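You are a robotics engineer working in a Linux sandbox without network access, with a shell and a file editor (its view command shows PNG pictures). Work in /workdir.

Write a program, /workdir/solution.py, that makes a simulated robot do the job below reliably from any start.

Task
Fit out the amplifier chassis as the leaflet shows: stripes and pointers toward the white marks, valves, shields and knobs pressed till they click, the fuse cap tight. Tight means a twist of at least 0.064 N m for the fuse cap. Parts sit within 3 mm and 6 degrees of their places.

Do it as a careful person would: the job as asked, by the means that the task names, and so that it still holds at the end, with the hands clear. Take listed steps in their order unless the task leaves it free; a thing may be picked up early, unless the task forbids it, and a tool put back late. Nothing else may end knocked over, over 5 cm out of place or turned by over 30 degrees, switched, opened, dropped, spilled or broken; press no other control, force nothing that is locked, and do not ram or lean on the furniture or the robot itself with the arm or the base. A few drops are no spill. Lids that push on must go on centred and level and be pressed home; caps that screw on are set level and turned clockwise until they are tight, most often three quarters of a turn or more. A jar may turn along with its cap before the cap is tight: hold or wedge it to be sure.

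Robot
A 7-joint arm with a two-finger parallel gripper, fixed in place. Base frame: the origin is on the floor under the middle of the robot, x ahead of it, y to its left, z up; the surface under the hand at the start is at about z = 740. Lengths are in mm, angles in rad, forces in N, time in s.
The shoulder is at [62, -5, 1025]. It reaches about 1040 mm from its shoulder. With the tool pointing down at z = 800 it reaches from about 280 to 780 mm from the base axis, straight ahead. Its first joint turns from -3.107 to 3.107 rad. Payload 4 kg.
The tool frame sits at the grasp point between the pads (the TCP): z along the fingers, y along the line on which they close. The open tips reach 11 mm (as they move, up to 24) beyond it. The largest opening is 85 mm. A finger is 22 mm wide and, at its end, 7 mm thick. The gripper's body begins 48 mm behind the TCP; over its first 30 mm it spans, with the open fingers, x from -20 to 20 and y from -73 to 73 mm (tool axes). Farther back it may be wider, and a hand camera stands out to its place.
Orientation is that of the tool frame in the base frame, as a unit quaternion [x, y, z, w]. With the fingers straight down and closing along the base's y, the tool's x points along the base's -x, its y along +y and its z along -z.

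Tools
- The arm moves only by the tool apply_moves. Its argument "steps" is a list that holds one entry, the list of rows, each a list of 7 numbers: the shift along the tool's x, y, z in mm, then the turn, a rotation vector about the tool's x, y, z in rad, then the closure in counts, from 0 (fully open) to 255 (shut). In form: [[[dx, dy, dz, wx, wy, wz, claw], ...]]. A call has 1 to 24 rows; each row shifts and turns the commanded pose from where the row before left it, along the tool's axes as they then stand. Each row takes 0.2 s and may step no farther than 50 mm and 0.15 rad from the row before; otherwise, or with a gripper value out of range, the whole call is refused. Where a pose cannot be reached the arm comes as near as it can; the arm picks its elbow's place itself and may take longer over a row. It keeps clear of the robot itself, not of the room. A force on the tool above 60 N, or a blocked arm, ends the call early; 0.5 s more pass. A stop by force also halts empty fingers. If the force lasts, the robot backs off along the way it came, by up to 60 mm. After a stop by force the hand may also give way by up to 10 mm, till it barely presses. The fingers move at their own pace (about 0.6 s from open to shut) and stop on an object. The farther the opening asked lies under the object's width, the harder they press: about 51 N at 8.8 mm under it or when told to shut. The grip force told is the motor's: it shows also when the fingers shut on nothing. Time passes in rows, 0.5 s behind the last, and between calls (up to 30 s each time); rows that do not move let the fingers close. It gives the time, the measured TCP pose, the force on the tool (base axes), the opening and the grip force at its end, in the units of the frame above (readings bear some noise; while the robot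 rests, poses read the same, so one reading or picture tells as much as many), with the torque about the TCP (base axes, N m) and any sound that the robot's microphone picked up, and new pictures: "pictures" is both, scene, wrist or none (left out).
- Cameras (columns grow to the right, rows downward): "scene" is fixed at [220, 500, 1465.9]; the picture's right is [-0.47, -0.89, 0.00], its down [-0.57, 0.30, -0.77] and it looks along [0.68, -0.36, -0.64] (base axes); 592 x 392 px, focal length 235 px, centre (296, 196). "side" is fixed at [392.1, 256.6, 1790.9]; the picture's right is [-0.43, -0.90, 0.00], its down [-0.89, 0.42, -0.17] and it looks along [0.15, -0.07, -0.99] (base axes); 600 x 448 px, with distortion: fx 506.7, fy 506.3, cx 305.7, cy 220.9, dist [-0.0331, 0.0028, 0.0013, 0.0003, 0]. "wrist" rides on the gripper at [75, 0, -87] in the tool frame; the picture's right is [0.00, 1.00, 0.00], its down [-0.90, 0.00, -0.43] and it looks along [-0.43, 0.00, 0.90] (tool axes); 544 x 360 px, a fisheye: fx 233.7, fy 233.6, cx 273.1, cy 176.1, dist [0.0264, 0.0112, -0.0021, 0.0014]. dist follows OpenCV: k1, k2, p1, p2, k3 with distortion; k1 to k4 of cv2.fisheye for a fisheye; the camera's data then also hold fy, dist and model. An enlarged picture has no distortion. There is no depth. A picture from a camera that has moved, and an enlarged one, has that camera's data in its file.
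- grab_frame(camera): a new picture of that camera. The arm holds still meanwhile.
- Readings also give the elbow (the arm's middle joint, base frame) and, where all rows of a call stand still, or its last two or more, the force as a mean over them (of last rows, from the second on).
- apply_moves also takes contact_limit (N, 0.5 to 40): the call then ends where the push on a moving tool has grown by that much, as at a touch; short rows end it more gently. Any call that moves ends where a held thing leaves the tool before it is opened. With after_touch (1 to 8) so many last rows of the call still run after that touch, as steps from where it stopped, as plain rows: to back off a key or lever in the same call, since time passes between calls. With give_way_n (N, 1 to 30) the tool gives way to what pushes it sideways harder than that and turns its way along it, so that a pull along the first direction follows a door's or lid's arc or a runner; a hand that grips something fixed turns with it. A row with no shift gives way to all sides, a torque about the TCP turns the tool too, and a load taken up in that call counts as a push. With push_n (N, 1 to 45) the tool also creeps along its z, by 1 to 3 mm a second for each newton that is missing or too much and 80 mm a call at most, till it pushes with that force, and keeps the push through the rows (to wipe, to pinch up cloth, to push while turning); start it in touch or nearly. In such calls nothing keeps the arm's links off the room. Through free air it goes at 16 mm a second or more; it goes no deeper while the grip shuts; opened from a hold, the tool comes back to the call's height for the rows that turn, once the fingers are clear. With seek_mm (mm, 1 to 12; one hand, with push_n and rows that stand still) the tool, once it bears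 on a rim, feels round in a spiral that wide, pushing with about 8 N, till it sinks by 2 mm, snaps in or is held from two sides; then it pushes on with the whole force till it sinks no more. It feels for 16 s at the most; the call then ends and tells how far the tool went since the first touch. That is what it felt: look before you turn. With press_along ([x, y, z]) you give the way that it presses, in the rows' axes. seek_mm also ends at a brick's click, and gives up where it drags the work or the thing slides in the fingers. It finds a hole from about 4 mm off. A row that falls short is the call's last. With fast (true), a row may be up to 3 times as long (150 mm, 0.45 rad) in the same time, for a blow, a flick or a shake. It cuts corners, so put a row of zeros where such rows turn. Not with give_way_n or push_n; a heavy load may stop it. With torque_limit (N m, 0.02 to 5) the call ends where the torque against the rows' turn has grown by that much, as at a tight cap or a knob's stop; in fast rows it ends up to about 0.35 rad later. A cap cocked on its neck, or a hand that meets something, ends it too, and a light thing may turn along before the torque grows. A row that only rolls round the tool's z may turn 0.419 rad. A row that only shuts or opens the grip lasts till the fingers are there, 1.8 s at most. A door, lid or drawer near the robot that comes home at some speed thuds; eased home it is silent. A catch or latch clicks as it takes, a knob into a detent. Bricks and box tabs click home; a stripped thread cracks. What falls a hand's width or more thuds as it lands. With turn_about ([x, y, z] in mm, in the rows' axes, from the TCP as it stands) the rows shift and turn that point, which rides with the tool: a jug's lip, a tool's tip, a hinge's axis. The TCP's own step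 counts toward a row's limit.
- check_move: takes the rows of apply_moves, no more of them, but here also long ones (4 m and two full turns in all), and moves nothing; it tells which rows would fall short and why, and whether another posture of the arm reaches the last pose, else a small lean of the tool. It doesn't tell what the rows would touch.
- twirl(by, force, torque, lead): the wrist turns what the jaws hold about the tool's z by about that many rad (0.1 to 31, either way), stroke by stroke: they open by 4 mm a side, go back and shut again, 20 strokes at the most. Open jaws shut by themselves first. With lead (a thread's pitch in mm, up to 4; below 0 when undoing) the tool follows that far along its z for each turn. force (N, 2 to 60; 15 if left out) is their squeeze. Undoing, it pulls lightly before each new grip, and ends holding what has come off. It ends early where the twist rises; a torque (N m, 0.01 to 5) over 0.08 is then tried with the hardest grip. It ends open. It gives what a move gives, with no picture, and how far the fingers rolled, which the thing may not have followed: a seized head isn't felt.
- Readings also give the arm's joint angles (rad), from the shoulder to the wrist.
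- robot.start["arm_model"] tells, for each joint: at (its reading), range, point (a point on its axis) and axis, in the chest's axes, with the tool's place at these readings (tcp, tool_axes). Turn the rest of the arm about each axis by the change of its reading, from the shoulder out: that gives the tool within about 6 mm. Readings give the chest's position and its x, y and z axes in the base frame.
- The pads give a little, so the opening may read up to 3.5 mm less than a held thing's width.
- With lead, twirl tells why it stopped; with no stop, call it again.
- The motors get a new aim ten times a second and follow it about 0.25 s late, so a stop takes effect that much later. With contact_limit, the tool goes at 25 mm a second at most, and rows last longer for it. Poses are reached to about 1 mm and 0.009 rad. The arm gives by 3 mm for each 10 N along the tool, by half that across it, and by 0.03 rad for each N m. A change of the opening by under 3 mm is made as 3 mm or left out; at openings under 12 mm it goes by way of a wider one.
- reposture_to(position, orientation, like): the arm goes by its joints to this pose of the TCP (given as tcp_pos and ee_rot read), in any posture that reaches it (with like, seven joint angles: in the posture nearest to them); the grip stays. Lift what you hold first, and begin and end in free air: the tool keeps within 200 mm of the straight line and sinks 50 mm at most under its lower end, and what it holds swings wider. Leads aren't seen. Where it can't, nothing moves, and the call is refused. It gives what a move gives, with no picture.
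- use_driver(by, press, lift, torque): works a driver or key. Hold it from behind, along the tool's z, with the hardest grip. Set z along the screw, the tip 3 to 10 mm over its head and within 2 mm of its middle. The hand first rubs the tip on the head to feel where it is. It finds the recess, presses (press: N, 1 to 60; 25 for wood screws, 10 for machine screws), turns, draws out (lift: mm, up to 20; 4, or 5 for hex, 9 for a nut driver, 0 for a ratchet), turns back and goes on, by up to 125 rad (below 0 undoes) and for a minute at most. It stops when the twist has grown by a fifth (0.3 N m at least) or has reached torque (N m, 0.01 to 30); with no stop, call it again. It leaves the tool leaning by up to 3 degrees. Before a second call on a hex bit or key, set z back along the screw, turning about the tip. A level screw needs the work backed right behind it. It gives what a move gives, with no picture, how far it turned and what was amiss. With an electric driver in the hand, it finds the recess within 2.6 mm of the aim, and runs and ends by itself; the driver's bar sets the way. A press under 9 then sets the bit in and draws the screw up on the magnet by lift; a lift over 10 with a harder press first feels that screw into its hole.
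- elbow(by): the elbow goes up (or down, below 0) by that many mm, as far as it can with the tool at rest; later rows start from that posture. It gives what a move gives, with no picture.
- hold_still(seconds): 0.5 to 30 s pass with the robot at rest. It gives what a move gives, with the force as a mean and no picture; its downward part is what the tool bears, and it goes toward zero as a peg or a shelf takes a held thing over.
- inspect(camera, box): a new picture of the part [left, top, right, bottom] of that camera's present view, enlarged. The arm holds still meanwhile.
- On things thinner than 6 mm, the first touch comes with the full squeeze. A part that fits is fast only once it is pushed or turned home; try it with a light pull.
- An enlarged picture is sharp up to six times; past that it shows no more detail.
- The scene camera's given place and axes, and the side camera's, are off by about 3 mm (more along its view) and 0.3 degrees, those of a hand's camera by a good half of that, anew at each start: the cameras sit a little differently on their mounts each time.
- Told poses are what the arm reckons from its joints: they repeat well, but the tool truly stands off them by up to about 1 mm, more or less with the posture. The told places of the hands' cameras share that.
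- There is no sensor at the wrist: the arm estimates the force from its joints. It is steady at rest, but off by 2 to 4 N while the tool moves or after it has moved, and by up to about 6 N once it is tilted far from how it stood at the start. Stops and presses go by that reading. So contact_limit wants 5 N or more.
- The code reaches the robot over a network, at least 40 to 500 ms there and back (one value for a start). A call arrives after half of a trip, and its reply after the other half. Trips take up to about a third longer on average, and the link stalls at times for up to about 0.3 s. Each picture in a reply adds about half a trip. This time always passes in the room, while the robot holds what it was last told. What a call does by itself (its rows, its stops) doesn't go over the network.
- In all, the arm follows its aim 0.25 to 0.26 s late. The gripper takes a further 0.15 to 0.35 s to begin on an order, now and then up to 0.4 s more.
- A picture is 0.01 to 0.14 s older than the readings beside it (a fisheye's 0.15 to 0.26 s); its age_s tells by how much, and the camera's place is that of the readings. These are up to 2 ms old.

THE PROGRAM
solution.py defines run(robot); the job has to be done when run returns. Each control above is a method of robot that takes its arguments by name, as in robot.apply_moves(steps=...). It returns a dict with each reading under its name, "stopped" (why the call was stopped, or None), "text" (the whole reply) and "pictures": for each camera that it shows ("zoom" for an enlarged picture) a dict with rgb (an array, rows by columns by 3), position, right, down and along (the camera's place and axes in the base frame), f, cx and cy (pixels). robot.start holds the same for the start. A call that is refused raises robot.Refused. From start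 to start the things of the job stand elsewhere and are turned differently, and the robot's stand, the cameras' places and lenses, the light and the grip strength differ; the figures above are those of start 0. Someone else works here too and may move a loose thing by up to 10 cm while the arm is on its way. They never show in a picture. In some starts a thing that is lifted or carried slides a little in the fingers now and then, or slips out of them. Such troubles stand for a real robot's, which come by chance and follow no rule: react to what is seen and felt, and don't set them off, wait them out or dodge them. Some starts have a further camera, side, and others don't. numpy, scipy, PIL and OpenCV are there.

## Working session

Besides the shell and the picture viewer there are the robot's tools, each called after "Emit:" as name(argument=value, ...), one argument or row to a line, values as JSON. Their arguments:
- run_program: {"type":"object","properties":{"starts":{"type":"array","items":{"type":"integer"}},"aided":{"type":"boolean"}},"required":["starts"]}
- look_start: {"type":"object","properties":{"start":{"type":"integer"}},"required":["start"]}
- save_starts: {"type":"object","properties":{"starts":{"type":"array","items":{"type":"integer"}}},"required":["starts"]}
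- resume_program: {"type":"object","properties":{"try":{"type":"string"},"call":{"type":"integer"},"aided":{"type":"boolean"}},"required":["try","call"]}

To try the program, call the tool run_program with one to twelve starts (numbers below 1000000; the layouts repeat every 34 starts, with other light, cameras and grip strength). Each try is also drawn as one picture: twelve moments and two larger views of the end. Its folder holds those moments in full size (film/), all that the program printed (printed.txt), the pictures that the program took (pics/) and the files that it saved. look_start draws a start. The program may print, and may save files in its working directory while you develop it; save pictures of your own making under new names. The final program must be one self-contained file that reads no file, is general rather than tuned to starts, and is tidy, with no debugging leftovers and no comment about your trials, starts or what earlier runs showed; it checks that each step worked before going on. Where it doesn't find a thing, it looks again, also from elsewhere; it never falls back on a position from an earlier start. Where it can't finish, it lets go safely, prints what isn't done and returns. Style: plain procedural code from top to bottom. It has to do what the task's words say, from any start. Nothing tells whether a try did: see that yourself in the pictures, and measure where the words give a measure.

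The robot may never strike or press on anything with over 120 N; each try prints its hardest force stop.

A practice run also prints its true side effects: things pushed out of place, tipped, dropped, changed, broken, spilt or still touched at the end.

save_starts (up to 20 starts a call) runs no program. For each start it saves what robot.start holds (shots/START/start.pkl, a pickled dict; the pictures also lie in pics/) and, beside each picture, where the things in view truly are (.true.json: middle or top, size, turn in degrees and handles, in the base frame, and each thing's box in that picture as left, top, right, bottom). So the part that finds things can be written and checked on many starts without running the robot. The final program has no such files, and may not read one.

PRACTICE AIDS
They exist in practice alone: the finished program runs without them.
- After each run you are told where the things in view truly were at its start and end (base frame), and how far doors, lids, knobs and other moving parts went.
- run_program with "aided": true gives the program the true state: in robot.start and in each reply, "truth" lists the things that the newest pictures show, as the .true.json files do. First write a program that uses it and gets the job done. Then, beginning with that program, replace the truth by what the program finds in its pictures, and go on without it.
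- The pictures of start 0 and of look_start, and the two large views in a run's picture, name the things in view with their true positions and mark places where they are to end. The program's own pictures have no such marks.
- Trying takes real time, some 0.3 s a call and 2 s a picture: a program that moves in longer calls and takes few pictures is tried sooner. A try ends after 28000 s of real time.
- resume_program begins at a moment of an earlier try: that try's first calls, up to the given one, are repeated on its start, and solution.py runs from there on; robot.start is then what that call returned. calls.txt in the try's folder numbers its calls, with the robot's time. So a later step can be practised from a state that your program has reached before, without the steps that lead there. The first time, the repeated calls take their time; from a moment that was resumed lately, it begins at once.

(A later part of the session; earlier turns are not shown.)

```bash
cd /workdir; cat src/d_moves.py src/e_camera.py src/f_fit.py
```

```text
# ---------------------------------------------------------------- moving

def take_in(reply):
    state['reply'] = reply
    state['heard'] += str(reply.get('heard', ''))
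    state['tool'] = pose(reply['tcp_pos'], Rotation.from_quat(reply['ee_rot']).as_matrix())
    return reply


def counts(width):
    return float(np.interp(-width, [-85.1, -64.0, -41.7, -21.6, 0], [0, 65, 130, 190, 255]))


def send(rows, **options):
    rows = [[float(v) for v in row] + [round(counts(state['opening']))] for row in rows]
    return take_in(state['robot'].apply_moves(steps=[rows], **options))


def move(target, step=30.0, swing=0.12, **options):
    """Goes along a straight line, in rows of the given length."""
    start = state['tool']
    way = target[:3, 3] - start[:3, 3]
    twist = Rotation.from_matrix(start[:3, :3].T @ target[:3, :3]).as_rotvec()
    n = max(1, int(np.ceil(max(np.linalg.norm(way) / step, np.linalg.norm(twist) / swing))))
    rows = [[*(start[:3, :3] @ turn(twist * i / n)).T @ way / n, *twist / n] for i in range(n)]
    for first in range(0, n, 24):
        reply = send(rows[first:first + 24], **options)
        if reply['stopped']:
            break
    return reply


def set_fingers(width):
    state['opening'] = width
    return send([[0] * 6])


def joints_now():
    return np.array(state['reply']['joint angles'])


def joints_like(tools, joints):
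    """The joint angles, and their slack, for tool poses near a posture."""
    return arm_joints(tools.reshape(-1, 4, 4), joints[2], np.sign(joints[5]))


def check_hold():
    part = state['held']
    if part is not None and state['reply']['gripper_width'] < 0.75 * state['hold width'] - 2:
        state['held'] = None
        lose(part, state['tool'][:3, 3])
        raise Trouble('the %s slipped out of the fingers' % part['kind'])


def canopy():
    """The space in which parts might stand unnoticed."""
    solids = [block(-2000, 2000, -2000, 2000, 0, state['table'] + state['headroom'])]
    if state['rack']['pose'] is not None and any(part['pose'] is None for part in state['parts'] if part['kind'] in VALVES):
        solids += [(state['rack']['pose'] @ T, half, is_round) for T, half, is_round in [block(-55, 55, -90, 90, 0, 115)]]
    return solids


def raised_joints(joints, rise):
    """The posture with the wrist that much higher, and drawn in where the arm is too short for it."""
    tool, _, wrist = arm_shape(joints)
    reach = wrist[0] + rise * Z - state['shoulder']
    longest = max(715, np.linalg.norm(wrist[0] - state['shoulder']))
    flat = np.hypot(reach[0], reach[1])
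    pull = min(0, np.sqrt(max(longest ** 2 - reach[2] ** 2, 0)) - flat)
    raised = joints.copy()
    tool = shifted(tool, rise * Z + pull * unit(reach * (1, 1, 0)))
    options = [arm_joints(tool, joints[2], flip)[0][0] for flip in (1, -1)]
    option = min(options, key=lambda q: abs(q - joints).sum())
    raised[:4] = option[:4]
    if abs(option - joints).max() < 1.2:
        raised = option
    return np.clip(raised, 0.03 - JOINT_LIMIT, JOINT_LIMIT - 0.03)


def plan_way(goal):
    """Postures that lead to the goal through free air, or None."""
    spheres, start = load_spheres(state['reply']['gripper_width']), joints_now()

    def is_free(route, solids, least):
        path = np.vstack([a + np.linspace(0, 1, int(abs(b - a).max() / 0.025) + 2)[:, None] * (b - a) for a, b in zip(route, route[1:])])
        tools = arm_shape(path)[0]
        gaps = np.minimum(clearance(tools, *spheres, solids, worst=-np.inf), arm_clearance(path, solids))
        need = [gaps[end] - 2 + 0.25 * np.linalg.norm((tools - tools[end])[:, :2, 3], axis=1) for end in (0, -1)]
        return (gaps >= np.minimum(np.minimum(*need), least)).all()

    routes = [[start, goal]]
    for rise in (50, 110, 190, 300, 420):
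        up, over = raised_joints(start, rise), raised_joints(goal, rise)
        routes += [[start, up, goal], [start, over, goal], [start, up, over, goal]]
    return next((route for route in routes if is_free(route, canopy(), 5) and is_free(route, scene_solids(), 22)), None)


def swing_to(joints, target):
    """Goes by the joints to a posture, in legs so short that the tool goes almost straight. Tells whether it got there."""
    start = joints_now()
    path = arm_shape(np.linspace(start, joints, 21))[0][:, :3, 3]
    stray = np.linalg.norm(path - np.linspace(path[0], path[-1], 21), axis=1).max()
    if stray < 130 and path[:, 2].min() > path[[0, -1], 2].min() - 30 and abs(joints - start).max() < 3:
        try:
            take_in(state['robot'].reposture_to(position=target[:3, 3].tolist(), like=joints.tolist(),
                                                orientation=Rotation.from_matrix(target[:3, :3]).as_quat().tolist()))
            check_hold()
            return not state['reply']['stopped'] and abs(joints_now() - joints).max() < 0.5
        except state['robot'].Refused:
            if abs(joints - start).max() < 0.4:
                return False
    middle = (start + joints) / 2
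    return swing_to(middle, arm_shape(middle)[0][0]) and swing_to(joints, target)


def travel(target, joints):
    """Takes the tool through free air to a pose, in the given posture. Tells whether it got there."""
    route = plan_way(joints)
    if route is None or not all(swing_to(stop, arm_shape(stop)[0][0]) for stop in route[1:-1]):
        return False
    return swing_to(joints, target) and np.linalg.norm(state['tool'][:3, 3] - target[:3, 3]) < 6


def travel_to_any(tools, merit):
    """Goes to the best of these tool poses that can be reached, well clear of everything. Tells whether there was one."""
    solids, spheres = scene_solids() + canopy(), load_spheres(state['reply']['gripper_width'])
    joints, ease = best_joints(tools, solids, 0, joints_now())
    order = np.argsort(-merit - ease)[:np.isfinite(ease).sum()]
    for some in np.array_split(order, len(order) // 300 + 1):
        for i in some[clearance(tools[some], *spheres, solids, 16.0) > 15][:30:5]:
            if travel(tools[i], joints[i]):
                return True
    return False


def clear_above(tool, joints, least):
    """The nearest pose above the tool's at which the hand is well clear, or the highest that the arm reaches; and its posture."""
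    tools = shifted(tool, np.arange(0, least + 130, 10)[:, None] * Z)
    postures, slack = joints_like(tools, joints)
    count = max(np.cumprod((slack > min(0.02, slack[0] - 0.01)) & (abs(postures - postures[0]).max(1) < 1.2)).sum(), 1)
    gaps = clearance(tools[:count], *load_spheres(state['opening'] or state['hold width']), scene_solids())
    clear = np.flatnonzero((gaps > 24) & (10 * np.arange(count) >= least))
    i = clear[0] if len(clear) else count - 1
    return tools[i], postures[i]


def go_near(tool, back, rise):
    """Goes through free air to a place that far back along the fingers from a tool pose, and at least that far above it."""
    near = tool @ pose(-back * Z)
    for _ in range(3):
        joints, ease = best_joints(tool[None], scene_solids(), 30, joints_now())
        if np.isfinite(ease[0]) and travel(*clear_above(near, joints[0], rise)):
            return
        travel_to_any(pose(state['shoulder'] + 480 * heading(joints[0, 0]) + 30 * Z, ROLLS @ spin(np.pi, X)), np.zeros(len(ROLLS)))
    raise Trouble('no free way for the arm')


def withdraw(back, rise):
    """Backs away along the fingers, then goes up till the hand is well clear."""
    if back:
        move(state['tool'] @ pose(-back * Z), step=12)
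    move(clear_above(state['tool'], joints_now(), rise)[0], step=15)
    check_hold()


def press(floor, seated):
    """Pushes straight down, harder and harder, till something clicks or the tool is at the floor; then eases off.

    The full force is used only below the height at which a part is all but seated.
    """
    start, aim, force = state['tool'], np.zeros(6), 10
    for _ in range(16):
        before = state['tool'][2, 3]
        if 'snap' in state['heard'] or before < floor or force > (59 if before < seated else 24):
            force = 0
        step = np.r_[0, 0, before - start[2, 3], 0, 0, 0] - give_of(joints_now(), force * Z) - aim
        aim += step
        if send([(step.reshape(2, 3) @ start[:3, :3]).ravel() / 3] * 3)['stopped'] or not force:
            break
        note('lean', force, state['tool'][:3, 3] - start[:3, 3], state['reply']['ft_force'], state['heard'])
        force += 7 * (state['tool'][2, 3] > before - 1.5)
    return 'snap' in state['heard']


def settle(target):
    """Goes to a pose as exactly as the arm can, ready to stop at a touch. Tells whether it got there."""
    for _ in range(3):
        if np.linalg.norm(state['tool'][:3, 3] - target[:3, 3]) > 0.35 and move(target, step=5, contact_limit=9)['stopped']:
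            check_hold()
            break
    return np.linalg.norm(state['tool'][:3, 3] - target[:3, 3]) < 2.5


# ---------------------------------------------------------------- taking pictures

def camera_pose(picture):
    u, _, v = np.linalg.svd(np.stack([picture['right'], picture['down'], picture['along']], 1))
    return pose(picture['position'], u @ v)


def project(view, points):
    local = (points - view['camera'][:3, 3]) @ view['camera'][:3, :3]
    return local[..., :2] / np.maximum(local[..., 2:], 1) * view['f'] + view['centre']


def snap(point, size):
    """An enlarged picture from the hand's camera, about size mm across at the point."""
    lens = state['lens']
    local = carry(inverse(state['tool'] @ state['eye']), point)
    off = angle_between(local, Z)
    off *= 1 + sum(k * off ** (2 * i + 2) for i, k in enumerate(lens['dist']))
    middle = lens['f'] * off * unit(local[:2]) + (lens['cx'], lens['cy'])
    half = max(lens['f'] * np.arctan(size / 2 / np.linalg.norm(local)), 25)
    limit = np.array(lens['rgb'].shape[1::-1])
    middle = np.clip(middle, 10, limit - 10)
    box = np.r_[np.maximum(middle - half, 0), np.minimum(middle + half, limit)]
    reply = state['robot'].inspect(camera='wrist', box=[int(v) for v in box])
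    state['heard'] += str(reply.get('heard', ''))
    return make_view(reply['pictures']['zoom'], state['reply']['gripper_width'])


def make_view(picture, width):
    told = camera_pose(picture)
    return dict(told=told, tool=told @ inverse(state['eye']), camera=told @ state['eye_fix'], width=width,
                f=picture['f'], centre=np.array([picture['cx'], picture['cy']]), rgb=picture['rgb'].astype(np.float32))


WAYS = np.array([Z] + [np.sin(polar) * heading(bearing + 3 * polar) + np.cos(polar) * Z
                       for polar, bearing in grid(np.array([16, 31, 45, 58]) * DEG, np.arange(12) * 30 * DEG)])


def outlooks(spots, solids, earlier, polar):
    """How good each way of looking at these spots is: unhindered, about polar off the vertical, unlike the earlier views."""
    rays = np.broadcast_to(WAYS[:, None], (len(WAYS), len(spots), 3))
    merit = -6 * np.isfinite(first_hit(spots, rays, solids)).mean(1) - 2 * abs(angle_between(WAYS, Z) - polar)
    for view in earlier:
        merit -= 3.5 * np.maximum(1 - angle_between(WAYS, view['camera'][:3, 3] - spots.mean(0)) / (1.7 * polar + 0.1), 0)
    return merit


def look(point, far, size, wish):
    """Takes a picture of the point from about that far away, along the best of the ways that the arm can take; or None."""
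    way, scale, roll, pitch, skew = grid(np.argsort(-wish)[:32], (1, 1.25, 1.6), np.arange(8) * 45 * DEG,
                                         (-3 * DEG, 11 * DEG), (-0.35, 0, 0.35)).T
    rays = WAYS[way.astype(int)]
    axes = axes_from(heading(roll), -rays) @ spin(skew, X) @ spin(pitch, Y)
    tools = pose(point + (far * scale)[:, None] * rays - axes @ state['eye'][:3, 3], axes)
    merit = wish[way.astype(int)] - 3.5 * (scale - 1) - abs(skew) - (0.4 + 6 * max(size / far - 0.6, 0)) * (pitch < 0)
    if size > 200 and state['held'] is None and state['opening'] < 85:
        set_fingers(85)
    return snap(point, size) if travel_to_any(tools, merit) else None


def look_round(spots, far, size, count, polar, solids, extra=0.0):
    """Pictures of the spots from several sides."""
    views = []
    for _ in range(count):
        view = look(spots.mean(0), far, size, outlooks(spots, solids, views, polar) + extra)
        if view is None:
            break
        views.append(view)
    return views


# ---------------------------------------------------------------- matching things to pictures

def sample(image, pixels):
    flat = pixels.reshape(-1, 2).astype(np.float32)
    padded = np.zeros((-(-len(flat) // 4096) * 4096, 2), np.float32)
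    padded[:len(flat)] = flat
    values = cv2.remap(image, padded.reshape(-1, 4096, 2), None, cv2.INTER_LINEAR)
    return values.reshape(len(padded), -1)[:len(flat)].reshape(pixels.shape[:-1] + image.shape[2:])


def tints_of(view):
    """Redness, blueness and brightness of each pixel, against the table."""
    if 'tints' not in view:
        r, g, b = np.log(cv2.GaussianBlur(view['rgb'], (0, 0), 1.0) + 4).transpose(2, 0, 1)
        light = (r + g + b) / 3
        grey = state['grey'] + np.clip(np.percentile(light, 75) - state['grey'][2], -0.3, 0.3) * Z
        view['tints'] = (np.dstack([r - g, b - g, light]) - grey).astype(np.float32)
    return view['tints']


def lines_of(view, blur):
    """The picture's edges, smeared over about blur pixels: their strength and doubled direction, as a vector."""
    level = int(np.clip(np.round(2 * np.log2(blur)), 0, 9))
    if 'lines' not in view:
        logs = np.log(cv2.GaussianBlur(view['rgb'], (0, 0), 1.1) + 30)
        dx, dy = cv2.Scharr(logs, -1, 1, 0) / 32, cv2.Scharr(logs, -1, 0, 1) / 32
        field = cv2.GaussianBlur(np.dstack([(dx * dx - dy * dy).sum(2), 2 * (dx * dy).sum(2)]), (0, 0), 0.7)
        slope, angle = np.hypot(field[..., 0], field[..., 1]) ** 0.5, np.arctan2(field[..., 1], field[..., 0])
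        pixels = np.dstack(np.meshgrid(np.arange(slope.shape[1]), np.arange(slope.shape[0])))
        beside = [sample(slope, pixels + step * heading(angle / 2)[..., :2]) for step in (-1, 1, -3, 3)]
        rise = np.maximum(slope - (beside[2] + beside[3]) / 2, 0) * (slope >= np.maximum(beside[0], beside[1]))
        strength = rise ** 2 / (rise ** 2 + (2.0 * np.percentile(slope, 35)) ** 2 + 0.006 ** 2)
        view['lines'] = {'thin': (heading(angle)[..., :2] * strength[..., None]).astype(np.float32)}
    if level not in view['lines']:
        sigma = 2 ** (level / 2)
        view['lines'][level] = cv2.GaussianBlur(view['lines']['thin'], (0, 0), sigma) * np.float32(2.5 * sigma)
    return view['lines'][level], 2 ** (level / 2)


def cover(views, solids):
    """Notes in each view how far away the hand and these solids are, so that what they hide isn't looked for."""
    for view in views:
        rows, columns = view['rgb'].shape[:2]
        pixels = np.dstack(np.meshgrid(np.arange(0, columns, 4), np.arange(0, rows, 4))) + 1.5
        rays = np.dstack([(pixels - view['centre']) / view['f'], np.ones(pixels.shape[:2])]) @ view['camera'][:3, :3].T
        hand = [(view['tool'] @ T, half, is_round) for T, half, is_round in finger_solids(view['width'])]
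        view['depth'] = np.minimum(first_hit(view['camera'][:3, 3], rays, solids + hand), 1e4).astype(np.float32)


def in_view(view, local):
    """Pixels of points given in the camera's frame, and whether the points show."""
    pixels = local[..., :2] * (view['f'] / np.maximum(local[..., 2:], 1)) + view['centre'].astype(np.float32)
    cell = (pixels / 4).astype(int)
    rows, columns = view['depth'].shape
    inside = (pixels.min(-1) > 3) & (cell[..., 0] < columns - 1) & (cell[..., 1] < rows - 1)
    return pixels, inside & (view['depth'][cell[..., 1] * inside, cell[..., 0] * inside] > local[..., 2] - 4)


def aspect_in(view, kind, poses):
    """The poses in the camera's frame, and from which way each is seen."""
    local = (inverse(view['camera']) @ poses).astype(np.float32)
    way = -(carry(local, middle_of(kind))[:, None] @ local[:, :3, :3])[:, 0]
    return local, np.argmax(way.astype(np.float32) @ AROUND.T.astype(np.float32), 1)


def edge_response(view, kind, poses, blur, steps, skip=1, edges=None):
    """How well the picture's edges agree with the thing's (or with those given) at steps of about blur mm across them."""
    local, aspect = aspect_in(view, kind, poses)
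    edges, back = aspects(kind)[0][aspect, ::skip] if edges is None else edges, np.swapaxes(local[:, :3, :3], 1, 2)
    points = edges[..., :3] @ back + local[:, None, :3, 3]
    planes = np.cross(points, edges[..., 3:6] @ back)
    planes /= np.hypot(planes[..., 0], planes[..., 1])[..., None] + 1e-6
    pixels, shown = in_view(view, points)
    image, sigma = lines_of(view, blur * view['f'] / max(np.median(points[:, 0, 2]), 50))
    found = sample(image, pixels + np.float32(sigma) * np.array(steps, np.float32)[:, None, None, None] * planes[..., :2])
    nx, ny = planes[..., 0], planes[..., 1]
    response = np.clip(found[..., 0] * (nx * nx - ny * ny) + found[..., 1] * 2 * nx * ny, -0.5, 1)
    return response, shown, points, planes, sigma, abs(edges[..., 5 if kind in ROUND else 3 if kind == 'leaflet' else 4]) > 0.7


def likeness(view, pixels, tint):
    wanted = np.array(list(TINTS.values()), np.float32)[tint]
    off = (sample(tints_of(view), pixels) - wanted[..., 0, :]) / wanted[..., 1, :]
    return 1 / (1 + (np.sum(off * off, -1) / 5) ** 2)


def colour_response(view, kind, poses):
    local, aspect = aspect_in(view, kind, poses)
    spots = aspects(kind)[1][aspect]
    pixels, shown = in_view(view, carry(local, spots[..., :3]).astype(np.float32))
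    return likeness(view, pixels, spots[..., 3].astype(int)), shown, spots[..., 3] == list(TINTS).index(MAIN_TINT[kind])


def agreement(kind, poses, views, blur, skip=1):
    """For each pose, how well its edges and its colours agree with the views (each up to 1), and in how many it shows.

    Lengthwise and crosswise edges both have to agree, and so has the thing's main tint.
    """
    good, seen = np.zeros((2, 4, len(poses)))
    reach = np.linalg.norm(aspects(kind)[0][0, :, :3] - middle_of(kind), axis=1).max()
    for view in views:
        local = carry(inverse(view['camera']), carry(poses, middle_of(kind)))
        inside = np.flatnonzero(abs(local[:, :2]).max(1) - reach < local[:, 2] * view['centre'].max() / view['f'])
        for some in np.array_split(inside, len(inside) // 3000 + 1) if len(inside) else ():
            response, shown, *_, lengthwise = edge_response(view, kind, poses[some], blur, [0], skip)
            alike, painted, main = colour_response(view, kind, poses[some])
            for i, (value, counted) in enumerate(((response[0], shown & lengthwise), (response[0], shown & ~lengthwise),
                                                  (alike, painted), (alike, painted & main))):
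                good[i, some] += (value * counted).mean(1)
                seen[i, some] += counted.mean(1)
    doubt = np.array([[0.08], [0.08], [0.05], [0.03]]) * min(len(views), 3)
    along, across, colours, main = (np.maximum(good, 0) + 0.4 * doubt * (np.arange(4) > 1)[:, None]) / (seen + doubt)
    mirrors_ground = (kind in ('power', 'shield', 'preamp')) & (abs(poses[:, 2, 2]) > 0.95) | (kind == 'fuse')
    return np.sqrt((along + 0.02) * (across + 0.02)), np.maximum(np.minimum(colours, main), 0.5 * mirrors_ground), seen[0] + seen[1]


def refine(kind, poses, views, blurs, freedom, skip=1):
    """Draws each pose onto the edges in the views. freedom is the covariance of its error (shift, turn)."""
    gone = np.zeros((len(poses), 6, 1))
    for blur in blurs:
        normal, pull = np.zeros((len(poses), 6, 6)), np.zeros((len(poses), 6, 1))
        middles = carry(poses, middle_of(kind))
        for view in views:
            steps = np.array([-1.5, -0.75, 0, 0.75, 1.5])
            response, shown, points, planes, sigma, _ = edge_response(view, kind, poses, blur, steps, skip)
            response = np.maximum(response, 0) ** 2 * shown
            weight = response.mean(0)
            off = 1.6 * np.tensordot(steps, response, 1) / (response.sum(0) + 1e-6) * sigma * points[..., 2] / view['f']
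            planes = planes @ view['camera'][:3, :3].T
            slope = np.concatenate([planes, np.cross(carry(view['camera'], points) - middles[:, None], planes)], -1)
            weighted = np.swapaxes(slope * weight[..., None], 1, 2) * (30 / weight.shape[1] / blur ** 2)
            normal, pull = normal + weighted @ slope, pull + weighted @ off[..., None]
        step = (freedom @ np.linalg.solve(normal @ freedom + np.eye(6), pull + normal @ gone) - gone)[..., 0]
        gone += step[..., None]
        poses = pose(middles + step[:, :3], turn(step[:, 3:]) @ poses[:, :3, :3]) @ pose(-middle_of(kind))
    return poses


def freedom_of(shift, swing, axes=np.eye(3)):
    """The covariance of a step of about these shifts along, and turns about, the given axes."""
    frame = np.kron(np.eye(2), axes)
    return frame @ np.diag(np.r_[shift * np.ones(3), swing * np.ones(3)] ** 2) @ frame.T


def merit_of(kind, poses, views, blur, skip=1):
    edges, colours, _ = agreement(kind, poses, views, blur, skip)
    return edges * (colours + 0.15)


def distinct(kind, poses, merit, count, apart):
    """The best poses that differ from each other by at least that many mm somewhere."""
    order = np.argsort(-merit)[:40 * count]
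    reach = LENGTH.get(kind, 200) / 2
    marks = [middle_of(kind) + reach * Z, middle_of(kind) - reach * Z] + [middle_of(kind) - 1.5 * reach * Y] * (kind not in ROUND)
    places, chosen = carry(poses[order], np.array(marks)), []
    left = np.ones(len(order), bool)
    while left.any() and len(chosen) < count:
        chosen.append(np.argmax(left))
        left &= np.linalg.norm(places - places[chosen[-1]], axis=-1).max(1) > apart
    return poses[order[chosen]]


def sift(kind, seeds, views, blur, finest, count, freedom):
    """Narrows rough poses down to the few that suit the views best, the best first."""
    poses = distinct(kind, seeds, merit_of(kind, seeds, views, blur, 2), count, 2 * blur)
    while True:
        poses = refine(kind, poses, views, [blur, blur, 0.75 * blur], freedom, 1 + (len(poses) > 30))
        blur, count = max(0.56 * blur, finest), max(count // 3, 6)
        poses = distinct(kind, poses, merit_of(kind, poses, views, blur), count, 2 * blur + 1)
        if blur == finest:
            poses = refine(kind, poses, views, [blur] * 3, freedom)
            return distinct(kind, poses, merit_of(kind, poses, views, blur), count, 2 * blur + 1)


def bearings(kind, step):
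    """Orientations about that far apart that cover all the ways a part can lie."""
    n = int(4 * np.pi / step ** 2)
    z = np.linspace(1, -1, n)
    ups = heading(np.arange(n) * 2.39996) * np.sqrt(1 - z * z)[:, None] + z[:, None] * Z
    axes = axes_from(Y + 0.01 * X + 0.02 * Z, ups)
    if kind in ROUND:
        return axes
    return (axes[:, None] @ spin(np.arange(0, 6.28, step))).reshape(-1, 3, 3)


ROUND = ('rectifier', 'power', 'preamp', 'shield', 'fuse', 'cap')


def calibrate(chassis, views):
    """Works out the chassis's pose and how the hand's camera sits on its mount, from close views of the chassis."""
    marks, sightings = np.array([(*at, 8) for at in BIG_SOCKETS + SMALL_SOCKETS + SHAFTS]), []
    for view in views:
        own = refine('chassis', chassis['pose'][None], [view], [4, 4, 3, 3, 2, 2, 1.4, 1, 1, 0.7, 0.5, 0.5, 0.4, 0.4],
                     freedom_of(5, 0.03))
        if agreement('chassis', own, [view], 0.5)[0][0] > 0.45:
            local = carry(inverse(view['camera']) @ own[0], marks)
            shown = in_view(view, local)[1]
            sightings.append((view['told'], marks[shown], local[shown]))

    def unpack(x):
        return chassis['pose'] @ pose(x[:3], turn(x[3:6] / 200)), pose(x[6:9], turn(x[9:] / 200))

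    def misfit(x):
        place, fix = unpack(x)
        offs = [(carry(inverse(told @ fix) @ place, own) - seen) * (3, 3, 1.5) / len(own) ** 0.5 for told, own, seen in sightings]
        return np.r_[np.vstack(offs).ravel(), place[2, :2] / 0.003, np.tanh((place[2, 3] - DECK - TABLE) / 3) * 4,
                     x[6:9] / 2.0, x[9:] / 0.6]

    if len(sightings) >= 2:
        chassis['pose'], state['eye_fix'] = unpack(optimize.least_squares(misfit, np.zeros(12)).x)
    return len(sightings)


def table_grey(views):
    """The commonest tint among the brighter pixels, which is the table's."""
    r, g, b = np.log(np.vstack([cv2.blur(view['rgb'], (5, 5))[::4, ::4].reshape(-1, 3) for view in views]) + 4).T
    tints = np.c_[r - g, b - g, (r + g + b) / 3][g > np.percentile(g, 50)]
    for _ in range(2):
        tints = tints[np.argsort(np.linalg.norm((tints - np.median(tints, 0))[:, :2], axis=1))[:len(tints) // 2]]
    return np.median(tints, 0)


MAIN_TINT = dict(rectifier='brown', power='black', preamp='glass', shield='steel', fuse='steel', cap='red', knob='cream',
                 chassis='green', rack='wood', board='felt', leaflet='dark print')
```

```bash
cd /workdir; cat src/g_find.py
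```

```text
# ---------------------------------------------------------------- finding things

def tint_map(views, points, tint):
    """For each point, how much it looks like that tint in the views that show it."""
    alike, count = 0, 0.3
    for view in views:
        pixels, shown = in_view(view, carry(inverse(view['camera']), points))
        alike, count = alike + shown * likeness(view, pixels, list(TINTS).index(tint)), count + shown
    return alike / count


def edge_map(views, points):
    """For each point, how many edges run near it in the views that show it."""
    busy, count = 0, 0.3
    for view in views:
        if 'busy' not in view:
            view['busy'] = cv2.GaussianBlur(np.linalg.norm(lines_of(view, 2)[0], axis=2) ** 2, (0, 0), 10)
        pixels, shown = in_view(view, carry(inverse(view['camera']), points))
        busy, count = busy + shown * np.minimum(sample(view['busy'], pixels), 0.1) * 10, count + shown
    return busy / count


def plot(centre, reach, pitch, z):
    """A square of points around the centre, and its shape."""
    steps = np.arange(-reach, reach + 1, pitch)
    return grid(centre[0] + steps, centre[1] + steps, [z]), (len(steps), len(steps))


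def find_fixture(kind, views, centre, reach):
    """The pose of the chassis, rack, board or leaflet, or None."""
    level, pitch = {'chassis': (DECK, 14), 'rack': (20, 10), 'board': (8, 10), 'leaflet': (43, 12)}[kind]
    points, shape = plot(centre, reach, pitch, state['table'] + level)
    heat = ndimage.uniform_filter(tint_map(views, points, MAIN_TINT[kind]).reshape(shape), 3 if kind == 'leaflet' else 9).ravel()
    spot = carry(SHEET, [134, 49, 0]) if kind == 'leaflet' else (kind != 'chassis') * level * Z
    seeds = pose(points[np.argsort(-heat)[:500], None], spin(np.arange(0, 360, 8) * DEG)).reshape(-1, 4, 4) @ pose(-spot)
    seeds = seeds[np.argsort(-sum(colour_response(view, kind, seeds)[0].mean(1) for view in views))[:4000]]
    best = sift(kind, seeds, views, 7.0, 1.5, 60, freedom_of((10, 10, 1), (0, 0, 0.1)))[:1]
    return best[0], merit_of(kind, best, views, 1.5)[0]


def map_table(views):
    """Notes the table top's outline, and the cloth on it as a thing to keep off."""
    points, shape = plot(state['chassis']['pose'][:3, 3], 800, 10, state['table'])
    bare = ndimage.binary_opening(tint_map(views, points, 'table').reshape(shape) > 0.4, iterations=2)
    labels = ndimage.label(bare | (ground_under(points) > state['table'] + 1).reshape(shape))[0].ravel()
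    state['outline'] = cv2.convexHull(points[labels == labels[len(labels) // 2], :2].astype(np.float32))[:, 0]
    state['bare'] = points[bare.ravel() & (inside_table(points) > 60)]
    cloth = ndimage.binary_opening(tint_map(views, points + 20 * Z, 'teal').reshape(shape) > 0.4)
    labels, count = ndimage.label(cloth & (ground_under(points) < state['table'] + 1).reshape(shape))
    for label in range(1, count + 1):
        if np.sum(labels == label) > 60:
            middle, size, angle = cv2.minAreaRect(points[labels.ravel() == label, :2].astype(np.float32))
            state['cloths'].append(dict(kind='cloth', pose=pose([*middle, state['table']], spin(angle * DEG)),
                                        solids=[block(-size[0] / 2, size[0] / 2, -size[1] / 2, size[1] / 2, 0, 33)]))
    state['things'] += state['cloths']


def inside_table(points):
    """How far the points are from the table's edge."""
    corners = state['outline']
    sides = unit(np.roll(corners, -1, 0) - corners)
    offsets = points[..., None, :2] - corners
    return (sides[:, 0] * offsets[..., 1] - sides[:, 1] * offsets[..., 0]).min(-1)


def ground_under(points):
    """The height of what lies under these points."""
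    fixed = [solid for name in ('chassis', 'rack', 'board') for solid in solids_of(state[name])]
    above = points * (1, 1, 0) + 2000 * Z
    return np.maximum(2000 - first_hit(above, np.broadcast_to(-Z, above.shape), fixed), state['table'])


def plausible(part, poses):
    """Near 1 for poses in which the part stands in a hole or on a seat, or rests on something without sinking into it."""
    kind, points = part['kind'], skin(part['kind'])
    gaps = clearance(poses, points, np.zeros(len(points)), scene_solids(part), worst=-20)
    for place in homes(kind) + [seat_pose(seat) for seat in state['seats'] if seat['kind'] == kind]:
        foot = (inverse(place) @ poses)[:, :3, 3]
        gaps[(np.hypot(foot[:, 0], foot[:, 1]) < 5) & (foot[:, 2] > -4) & (foot[:, 2] < 12) & (poses[:, 2, 2] > 0.9)] = 0
    on_its_head = (kind in VALVES) & (poses[:, 2, 2] < -0.45)
    return (1 - 0.3 * on_its_head) / (1 + (np.maximum(abs(gaps) - 2.5, 0) / 4) ** 2)


def homes(kind):
    """The holes in which a part of this kind can stand."""
    fixture, holes, z = {'rectifier': ('rack', BIG_HOLES, 9), 'power': ('rack', BIG_HOLES, 9), 'preamp': ('rack', SMALL_HOLES, 13),
                         'fuse': ('board', [FUSE_BLOCK], 8)}.get(kind, ('rack', [], 0))
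    return [state[fixture]['pose'] @ pose([*at, z]) for at in holes]


def is_taken(kind, place):
    middle = carry(place, middle_of(kind))
    return any(distance(middle, solid) < 2 for part in located() for solid in solids_of(part))


def located():
    return [part for part in state['parts'] if part['pose'] is not None and part is not state['held']]


def centre_of(part):
    return carry(part['pose'], middle_of(part['kind']))


def search(part, views, centre, reach, count):
    """The likeliest poses of parts of this one's kind around the centre, with their merit, the best first."""
    kind, found = part['kind'], []
    small = kind in ('cap', 'knob', 'fuse')
    for home in homes(kind):
        fitted = refine(kind, home[None], views, [1.5, 1, 1, 0.7], freedom_of(1.5, 0.03))
        found.append(((4 if kind == 'fuse' else 1.5) * merit_of(kind, fitted, views, 0.7)[0], fitted[0]))
    axes = bearings(kind, 36 * DEG) if kind in ('cap', 'knob') else np.r_[axes_from(Z, heading(np.arange(24) * 15 * DEG)), [np.eye(3)]]
    seeds = resting_seeds(kind, views, centre, reach, axes, SOLIDS[kind][kind in VALVES][1][0])
    if kind == 'shield':
        seeds = np.r_[seeds, resting_seeds(kind, views, centre, reach, spin(np.array([0, np.pi]), X), LENGTH[kind])]
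    blur = 1.8 if small else 2.5
    merit, middles = merit_of(kind, seeds, views, blur, 3), carry(seeds, middle_of(kind))
    for _ in range(count):
        if not np.any(merit > 0):
            break
        gap = np.linalg.norm(middles - middles[np.argmax(merit)], axis=1)
        near = np.flatnonzero(gap < 30)
        near = seeds[near[np.argsort(-merit[near])[:400]]]
        merit[gap < 22] = 0
        best = sift(kind, near, views, blur, 0.7, 40, freedom_of((4, 4, 0.7), (0.05, 0.05, 0.2)))
        if not small:
            best = np.r_[best, sift(kind, leaning(kind, near[:30]), views, blur, 0.7, 40, freedom_of(3, 0.15))]
        worth = merit_of(kind, best, views, 0.7) * plausible(part, best)
        found.append((worth.max(), best[np.argmax(worth)]))
    return sorted(found, key=lambda entry: -entry[0])


def resting_seeds(kind, views, centre, reach, axes, level):
    """Poses with these axes that rest on the ground wherever the views show the part's tint that high above it."""
    points, shape = plot(centre, reach, 4 if LENGTH[kind] < 40 else 5, 0)
    ground = ground_under(points)
    points[:, 2] = ground + level
    heat = np.maximum(tint_map(views, points, MAIN_TINT[kind]), 0.5 * (kind == 'fuse'))
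    heat = ndimage.uniform_filter(heat.reshape(shape), 2 if kind == 'fuse' else 3).ravel() * edge_map(views, points)
    heat *= (inside_table(points) > 10) & (ground < state['table'] + DECK + 25)
    for solid in scene_solids(state['chassis'], state['rack'], state['board'], *state['cloths'])[1:]:
        heat[distance(points, solid) < 2] = 0
    hottest = np.argsort(-heat)[:min({'cap': 500, 'knob': 200}.get(kind, 2500), np.sum(heat > 0.08))]
    anchor = 21 * Z if kind in ('power', 'rectifier') else middle_of(kind)
    rest = -((skin(kind) - anchor) @ axes[:, 2].T).min(0)
    return pose((points[hottest] - level * Z)[:, None] + rest[:, None] * Z, axes).reshape(-1, 4, 4) @ pose(-anchor)


def leaning(kind, poses):
    """The poses with either end propped up by various amounts."""
    propped = []
    for end, angle in grid((0, LENGTH[kind]), np.array([12, 25, 40]) * DEG):
        pivots, hinges = carry(poses, end * Z), unit(np.cross(poses[:, :3, 2], Z) + 1e-3 * X)
        propped.append(pose(pivots, turn((-angle if end else angle) * hinges)) @ pose(-pivots) @ poses)
    return np.concatenate(propped)


def lose(part, near):
    part.update(pose=None, hint=np.r_[near[:2], state['table']], hunts=0, marked=False, seat=None)


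def close_fit(part, views):
    """The pose near the part's rough one that suits the close views best, and its merit."""
    kind, rough = part['kind'], part['pose']
    middle, freedom = middle_of(kind), freedom_of(4, 0.2)
    seeds = pose(carry(rough, middle) + grid(*[(-2, 2)] * 3)[:, None], bearings(kind, (30 if kind == 'knob' else 15) * DEG))
    best = sift(kind, seeds.reshape(-1, 4, 4) @ pose(-middle), views, 2.0, 0.4, 100, freedom)[:2]
    shifts = pose(np.linspace(-0.25, 0.25, 11)[:, None] * LENGTH[kind] * Z)
    for place in (best[0], rough):
        for way in (place, end_for_end(kind, place)):
            best = np.r_[best, sift(kind, way @ shifts, views, 1.3, 0.4, 11, freedom)[:2]]
    merit = merit_of(kind, best, views, 0.4) * (0.4 + 0.6 * plausible(part, best))
    return best[np.argmax(merit)], merit.max()


def examine(part):
    """Measures the part's pose from close by. Tells whether it is there."""
    kind, views = part['kind'], []
    for _ in range(3):
        others, rough = scene_solids(part)[1:], part['pose']
        ends = 1.5 * abs(WAYS[:, :2] @ rough[:2, 2])
        fresh = look_round(carry(rough, skin(kind)[::3]), 220, LENGTH[kind] + 50, 3, 38 * DEG, others, ends)
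        views = views[-2:] + fresh
        if len(views) < 2:
            break
        cover(views, others)
        part['pose'], merit = close_fit(part, views)
        note('examine', kind, merit, part['pose'], views)
        if merit > SURE[kind] and np.linalg.norm(centre_of(part) - carry(rough, middle_of(kind))) < 14:
            part.update(views=views, marked=False)
            if kind in MOUTHS:
                read_ends(part)
            return True
        if merit < 0.6 * SURE[kind]:
            break
    lose(part, carry(rough, middle_of(kind)))
    return False


def end_for_end(kind, place):
    return place @ pose(LENGTH[kind] * Z, spin(np.pi, Y))


def mouth_sign(view, kind, place):
    """How plainly the view shows the round opening that marks one end of a shield or cap, and how well it sees that end."""
    radius, z = MOUTHS[kind]
    places = place @ pose(grid(*[(-0.5, 0, 0.5)] * 2, np.arange(-1.2, 1.3, 0.4)))
    response, shown, *_ = edge_response(view, kind, places, 0.3, [0], edges=ring(radius, z))
    facing = unit(carry(inverse(place), view['camera'][:3, 3]) - z * Z)[2] * (1 if z else -1)
    return (response[0] * shown).sum(1).max() / max(shown.sum(1).max(), 1), facing * (shown.mean() > 0.6)


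def read_ends(part):
    """Makes sure which way round a shield or cap lies, by the opening at one of its ends."""
    kind, views, others = part['kind'], list(part['views']), scene_solids(part)[1:]
    ways = [part['pose'], end_for_end(kind, part['pose'])]
    for looks in range(4):
        signs, facing = np.array([[mouth_sign(view, kind, way) for view in views] for way in ways]).transpose(2, 0, 1)
        lead = ((signs - 0.52) * np.clip(facing - 0.15, 0, 0.5)).sum(1) @ (1, -1)
        note('ends', lead, signs.ravel(), facing.ravel())
        if abs(lead) > 0.14 or looks == 3:
            break
        ends = [carry(way, ring(*MOUTHS[kind])[::4, :3]) for way in ways]
        wishes = [outlooks(end, others, views, 48 * DEG) + 5 * WAYS @ unit(end.mean(0) - centre_of(part)) for end in ends]
        view = look(centre_of(part), 220, LENGTH[kind] + 50, np.max(wishes, 0))
        if view is not None:
            cover([view], others)
            views.append(view)
    if lead < 0:
        part['pose'] = refine(kind, ways[1][None], views, [0.7, 0.5, 0.4], freedom_of(1, 0.02))[0]


def stripe_signs(view, place):
    """For each bearing round a big valve's base, how much the view shows a crisp light stripe there."""
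    out = heading(np.arange(144) * 2.5 * DEG)
    points = carry(place, 16.1 * out + np.arange(14, 30, 1.5)[:, None, None] * Z)
    pixels, shown = in_view(view, carry(inverse(view['camera']), points))
    facing = out @ unit(carry(inverse(place), view['camera'][:3, 3]) * (1, 1, 0)) * (shown.mean(0) > 0.45)
    light = np.sum(np.log(sample(view['rgb'], pixels)[..., 2] + 10) * shown, 0) / np.maximum(shown.sum(0), 1)
    signs = []
    for side in (1, -1):
        inner, rim, outer, beyond = (np.roll(light, side * steps) for steps in (2, 4, 5, 7))
        signs.append(2 * inner - rim - outer - abs(light - inner) - abs(outer - beyond))
    return np.maximum(np.minimum(*signs), 0) * (facing > 0.35), facing


def read_stripe(part):
    """Turns a standing big valve's pose to where its stripe is. Tells whether the stripe was seen."""
    views, others = list(part['views']), scene_solids(part)[1:]
    out = heading(np.arange(144) * 2.5 * DEG)
    for _ in range(5):
        signs, facing = np.array([stripe_signs(view, part['pose']) for view in views]).transpose(1, 0, 2)
        total = (signs ** 2 * np.maximum(facing, 0) ** 2).sum(0)
        peak = np.argmax(total)
        note('stripe', signs[:, peak], facing[:, peak])
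        if np.any((signs[:, peak] > 0.85) & (facing[:, peak] > 0.75)) or np.sum(signs[:, peak] > 0.8) > 1:
            way = (total * (out @ out[peak] > 0.99)) @ out
            part.update(pose=part['pose'] @ pose(axes=spin(np.arctan2(way[0], -way[1]))), marked=True)
            return True
        if signs[:, peak].max() < 0.6:
            peak = np.argmin(ndimage.uniform_filter1d(facing.max(0), 15, mode='wrap'))
        spots = carry(part['pose'], 17 * out[peak] + np.arange(14, 31, 4)[:, None] * Z)
        wish = outlooks(spots, others, views[3:], 48 * DEG) + 5 * WAYS @ (part['pose'][:3, :3] @ out[peak])
        view = look(centre_of(part), 220, LENGTH[part['kind']] + 50, wish)
        if view is not None:
            cover([view], others)
            views.append(view)
    return False


def still_there(thing, views, least):
    """The thing's pose, drawn onto the views, if they show it about where it was; else None."""
    kind, place = thing['kind'], thing['pose'][None]
    cover(views, scene_solids(thing)[1:])
    fitted = refine(kind, place, views, [1.5, 1, 0.7, 0.5, 0.5], freedom_of(1.2, 0.015))
    moved = np.linalg.norm(carry(fitted[0], skin(kind)) - carry(place[0], skin(kind)), axis=1).max()
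    merit = merit_of(kind, fitted, views, 0.7)[0]
    note('still there', kind, merit, moved, fitted[0], views)
    return fitted[0] if merit > least and moved < 3.5 else None


def refit(fixture, views):
    """Follows a fixture that may have been shifted, if the views show enough of it."""
    kind, place = fixture['kind'], fixture['pose']
    cover(views, scene_solids(fixture)[1:])
    if agreement(kind, place[None], views, 1.0)[2][0] < 0.8:
        return
    fitted = refine(kind, place[None], views, [4, 3, 2, 1.4, 1, 0.7, 0.7], freedom_of((4, 4, 0.1), (0, 0, 0.03)))
    if merit_of(kind, fitted, views, 1.0)[0] < 0.25:
        cover(views, [])
        fitted = np.r_[fitted, [find_fixture(kind, views, place[:3, 3], 200)[0]]]
    merit = merit_of(kind, fitted, views, 1.0)
    note('refit', kind, merit, (inverse(place) @ fitted[np.argmax(merit)])[:3, 3])
    fitted, corners = fitted[np.argmax(merit)], grid((-100, 100), (-80, 80), [0])
    if merit.max() > 0.15 and (kind != 'chassis' or abs(carry(fitted, corners) - carry(place, corners)).max() > 5):
        fixture['pose'] = fitted
        if kind == 'chassis':
            calibrate_on_chassis()


def sweep(centre, reach, kinds):
    """Looks over an area: checks what is known to be there, and finds missing parts of these kinds."""
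    spots = plot(centre, 0.6 * reach, 0.3 * reach, state['table'] + 10)[0]
    spots[:, 2] = ground_under(spots) + 10
    views = look_round(spots, max(300, 1.9 * reach), 2 * reach + 30, 4, 27 * DEG, scene_solids()[1:])
    if len(views) < 2:
        return
    for name in ('chassis', 'rack', 'board'):
        refit(state[name], views)
    for part in located():
        if part['seat'] is None and np.linalg.norm((centre_of(part) - centre)[:2]) < reach:
            if still_there(part, views, 0.6 * LIKELY[part['kind']]) is None:
                lose(part, centre_of(part))
    for kind in kinds:
        missing = [part for part in state['parts'] if part['kind'] == kind and part['pose'] is None]
        if not missing:
            continue
        cover(views, scene_solids()[1:])
        for merit, place in search(missing[0], views, centre, 1.3 * reach, len(missing) + 3):
            if missing and merit > 0.6 * LIKELY[kind] and not is_taken(kind, place): note('candidate', kind, merit, carry(place, middle_of(kind)))
            if missing and merit > LIKELY[kind] and not is_taken(kind, place):
                part, before = missing[0], dict(missing[0])
                part['pose'] = place
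                if examine(part):
                    missing.pop(0)
                else:
                    part.update(before)


def hunt(part):
    """Looks for a missing part at the next place: where it was, then farther and farther off."""
    tiles = plot(part['hint'], 880, 220, state['table'])[0]
    tiles = tiles[(inside_table(tiles) > -30) & (np.linalg.norm((tiles - state['shoulder'])[:, :2], axis=1) < 1000)]
    places = [(part['hint'], 120), (part['hint'], 220)]
    places += [(tile, 150) for tile in tiles[np.argsort(np.linalg.norm(tiles - part['hint'], axis=1))]]
    part['hunts'] += 1
    if part['hunts'] > len(places):
        return False
    sweep(*places[part['hunts'] - 1], list(SURE) if part['hunts'] < 3 else [part['kind']])
    return True


def survey():
    """Finds the fixtures and the table, calibrates the hand's camera on the chassis, and finds the parts."""
    scene = state['robot'].start['pictures']['scene']
    views = [dict(make_view(scene, 85), tool=pose(-1000 * Z))]
    state['grey'] = table_grey(views)
    cover(views, [])
    chassis, merit = find_fixture('chassis', views, 600 * X, 600)
    if merit < 0.15:
        chassis = pose([600, 0, state['table'] + DECK], spin(-np.pi / 2))
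    move(shifted(state['tool'], max(state['table'] + 340 - state['tool'][2, 3], 0) * Z))
    views = []
    for targets in ([(0, 170), (-280, 0), (280, 0), (0, -140)], [(-200, 200), (200, 200), (-380, -150), (380, -150), (0, 0)]):
        for target in targets:
            point = carry(chassis, [*target, -DECK])
            view = look(point, 500, 700, -3 * angle_between(WAYS, Z - 0.4 * chassis[:3, 1] * (target[1] > 0)))
            views += [view] * (view is not None)
        if views and find_fixtures(views, chassis[:3, 3]):
            break
    else:
        raise Trouble('the chassis, rack, board and leaflet were not all found')
    map_table(views)
    state['headroom'] = 70
    calibrate_on_chassis()
    for name, offset, reach, kinds in (('rack', (40, 0, 0), 135, VALVES), ('board', (0, 0, 0), 190, ('cap', 'knob', 'shield', 'fuse'))):
        centre = carry(state[name]['pose'], [0, 0, 0])
        centre += offset[0] * unit((state['chassis']['pose'][:3, 3] - centre) * (1, 1, 0))
        for part in state['parts']:
            if part['kind'] in kinds:
                lose(part, centre)
        sweep(centre, reach, kinds)


def find_fixtures(views, centre):
    state['grey'] = table_grey(views)
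    for name in FIXTURES:
        state[name]['pose'] = None
    for name, reach in zip(FIXTURES, (400, 520, 480, 480)):
        cover(views, scene_solids()[1:])
        place, merit = find_fixture(name, views, centre, reach)
        note('fixture', name, merit, place)
        if merit < 0.13:
            return False
        state[name]['pose'] = shifted(place, (state['table'] + DECK * (name == 'chassis') - place[2, 3]) * Z)
    cover(views, scene_solids()[1:])
    return True


def calibrate_on_chassis():
    chassis, views = state['chassis'], []
    for _ in range(3):
        for x, toward in ((-80, (-0.5, 0, 1)), (80, (0.5, 0, 1)), (0, (0, -0.6, 1))):
            wish = -4 * angle_between(WAYS, chassis['pose'][:3, :3] @ toward)
            view = look(carry(chassis['pose'], x * X), 290, 230, wish)
            views += [view] * (view is not None)
        cover(views, [])
        if calibrate(chassis, views) >= 3:
            break
    rise = chassis['pose'][2, 3] - DECK - state['table']
    note('calibrated', len(views), chassis['pose'], state['eye_fix'][:3, 3])
    state['table'] += rise
    state['bare'][:, 2] += rise
    for thing in state['things']:
        if thing is not chassis and thing['pose'] is not None:
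            thing['pose'] = shifted(thing['pose'], rise * Z) if thing.get('seat') is None else seat_pose(thing['seat'])


MOUTHS = dict(shield=(5.75, 65), cap=(6.5, 0))
FIXTURES = ('chassis', 'leaflet', 'rack', 'board')
# the merit from which a part is likely there in wide views, and surely there in close views
LIKELY = dict(cap=0.2, knob=0.17, rectifier=0.24, power=0.19, shield=0.2, preamp=0.1, fuse=0.08)
SURE = dict(cap=0.25, knob=0.25, rectifier=0.25, power=0.22, shield=0.25, preamp=0.17, fuse=0.15)
```

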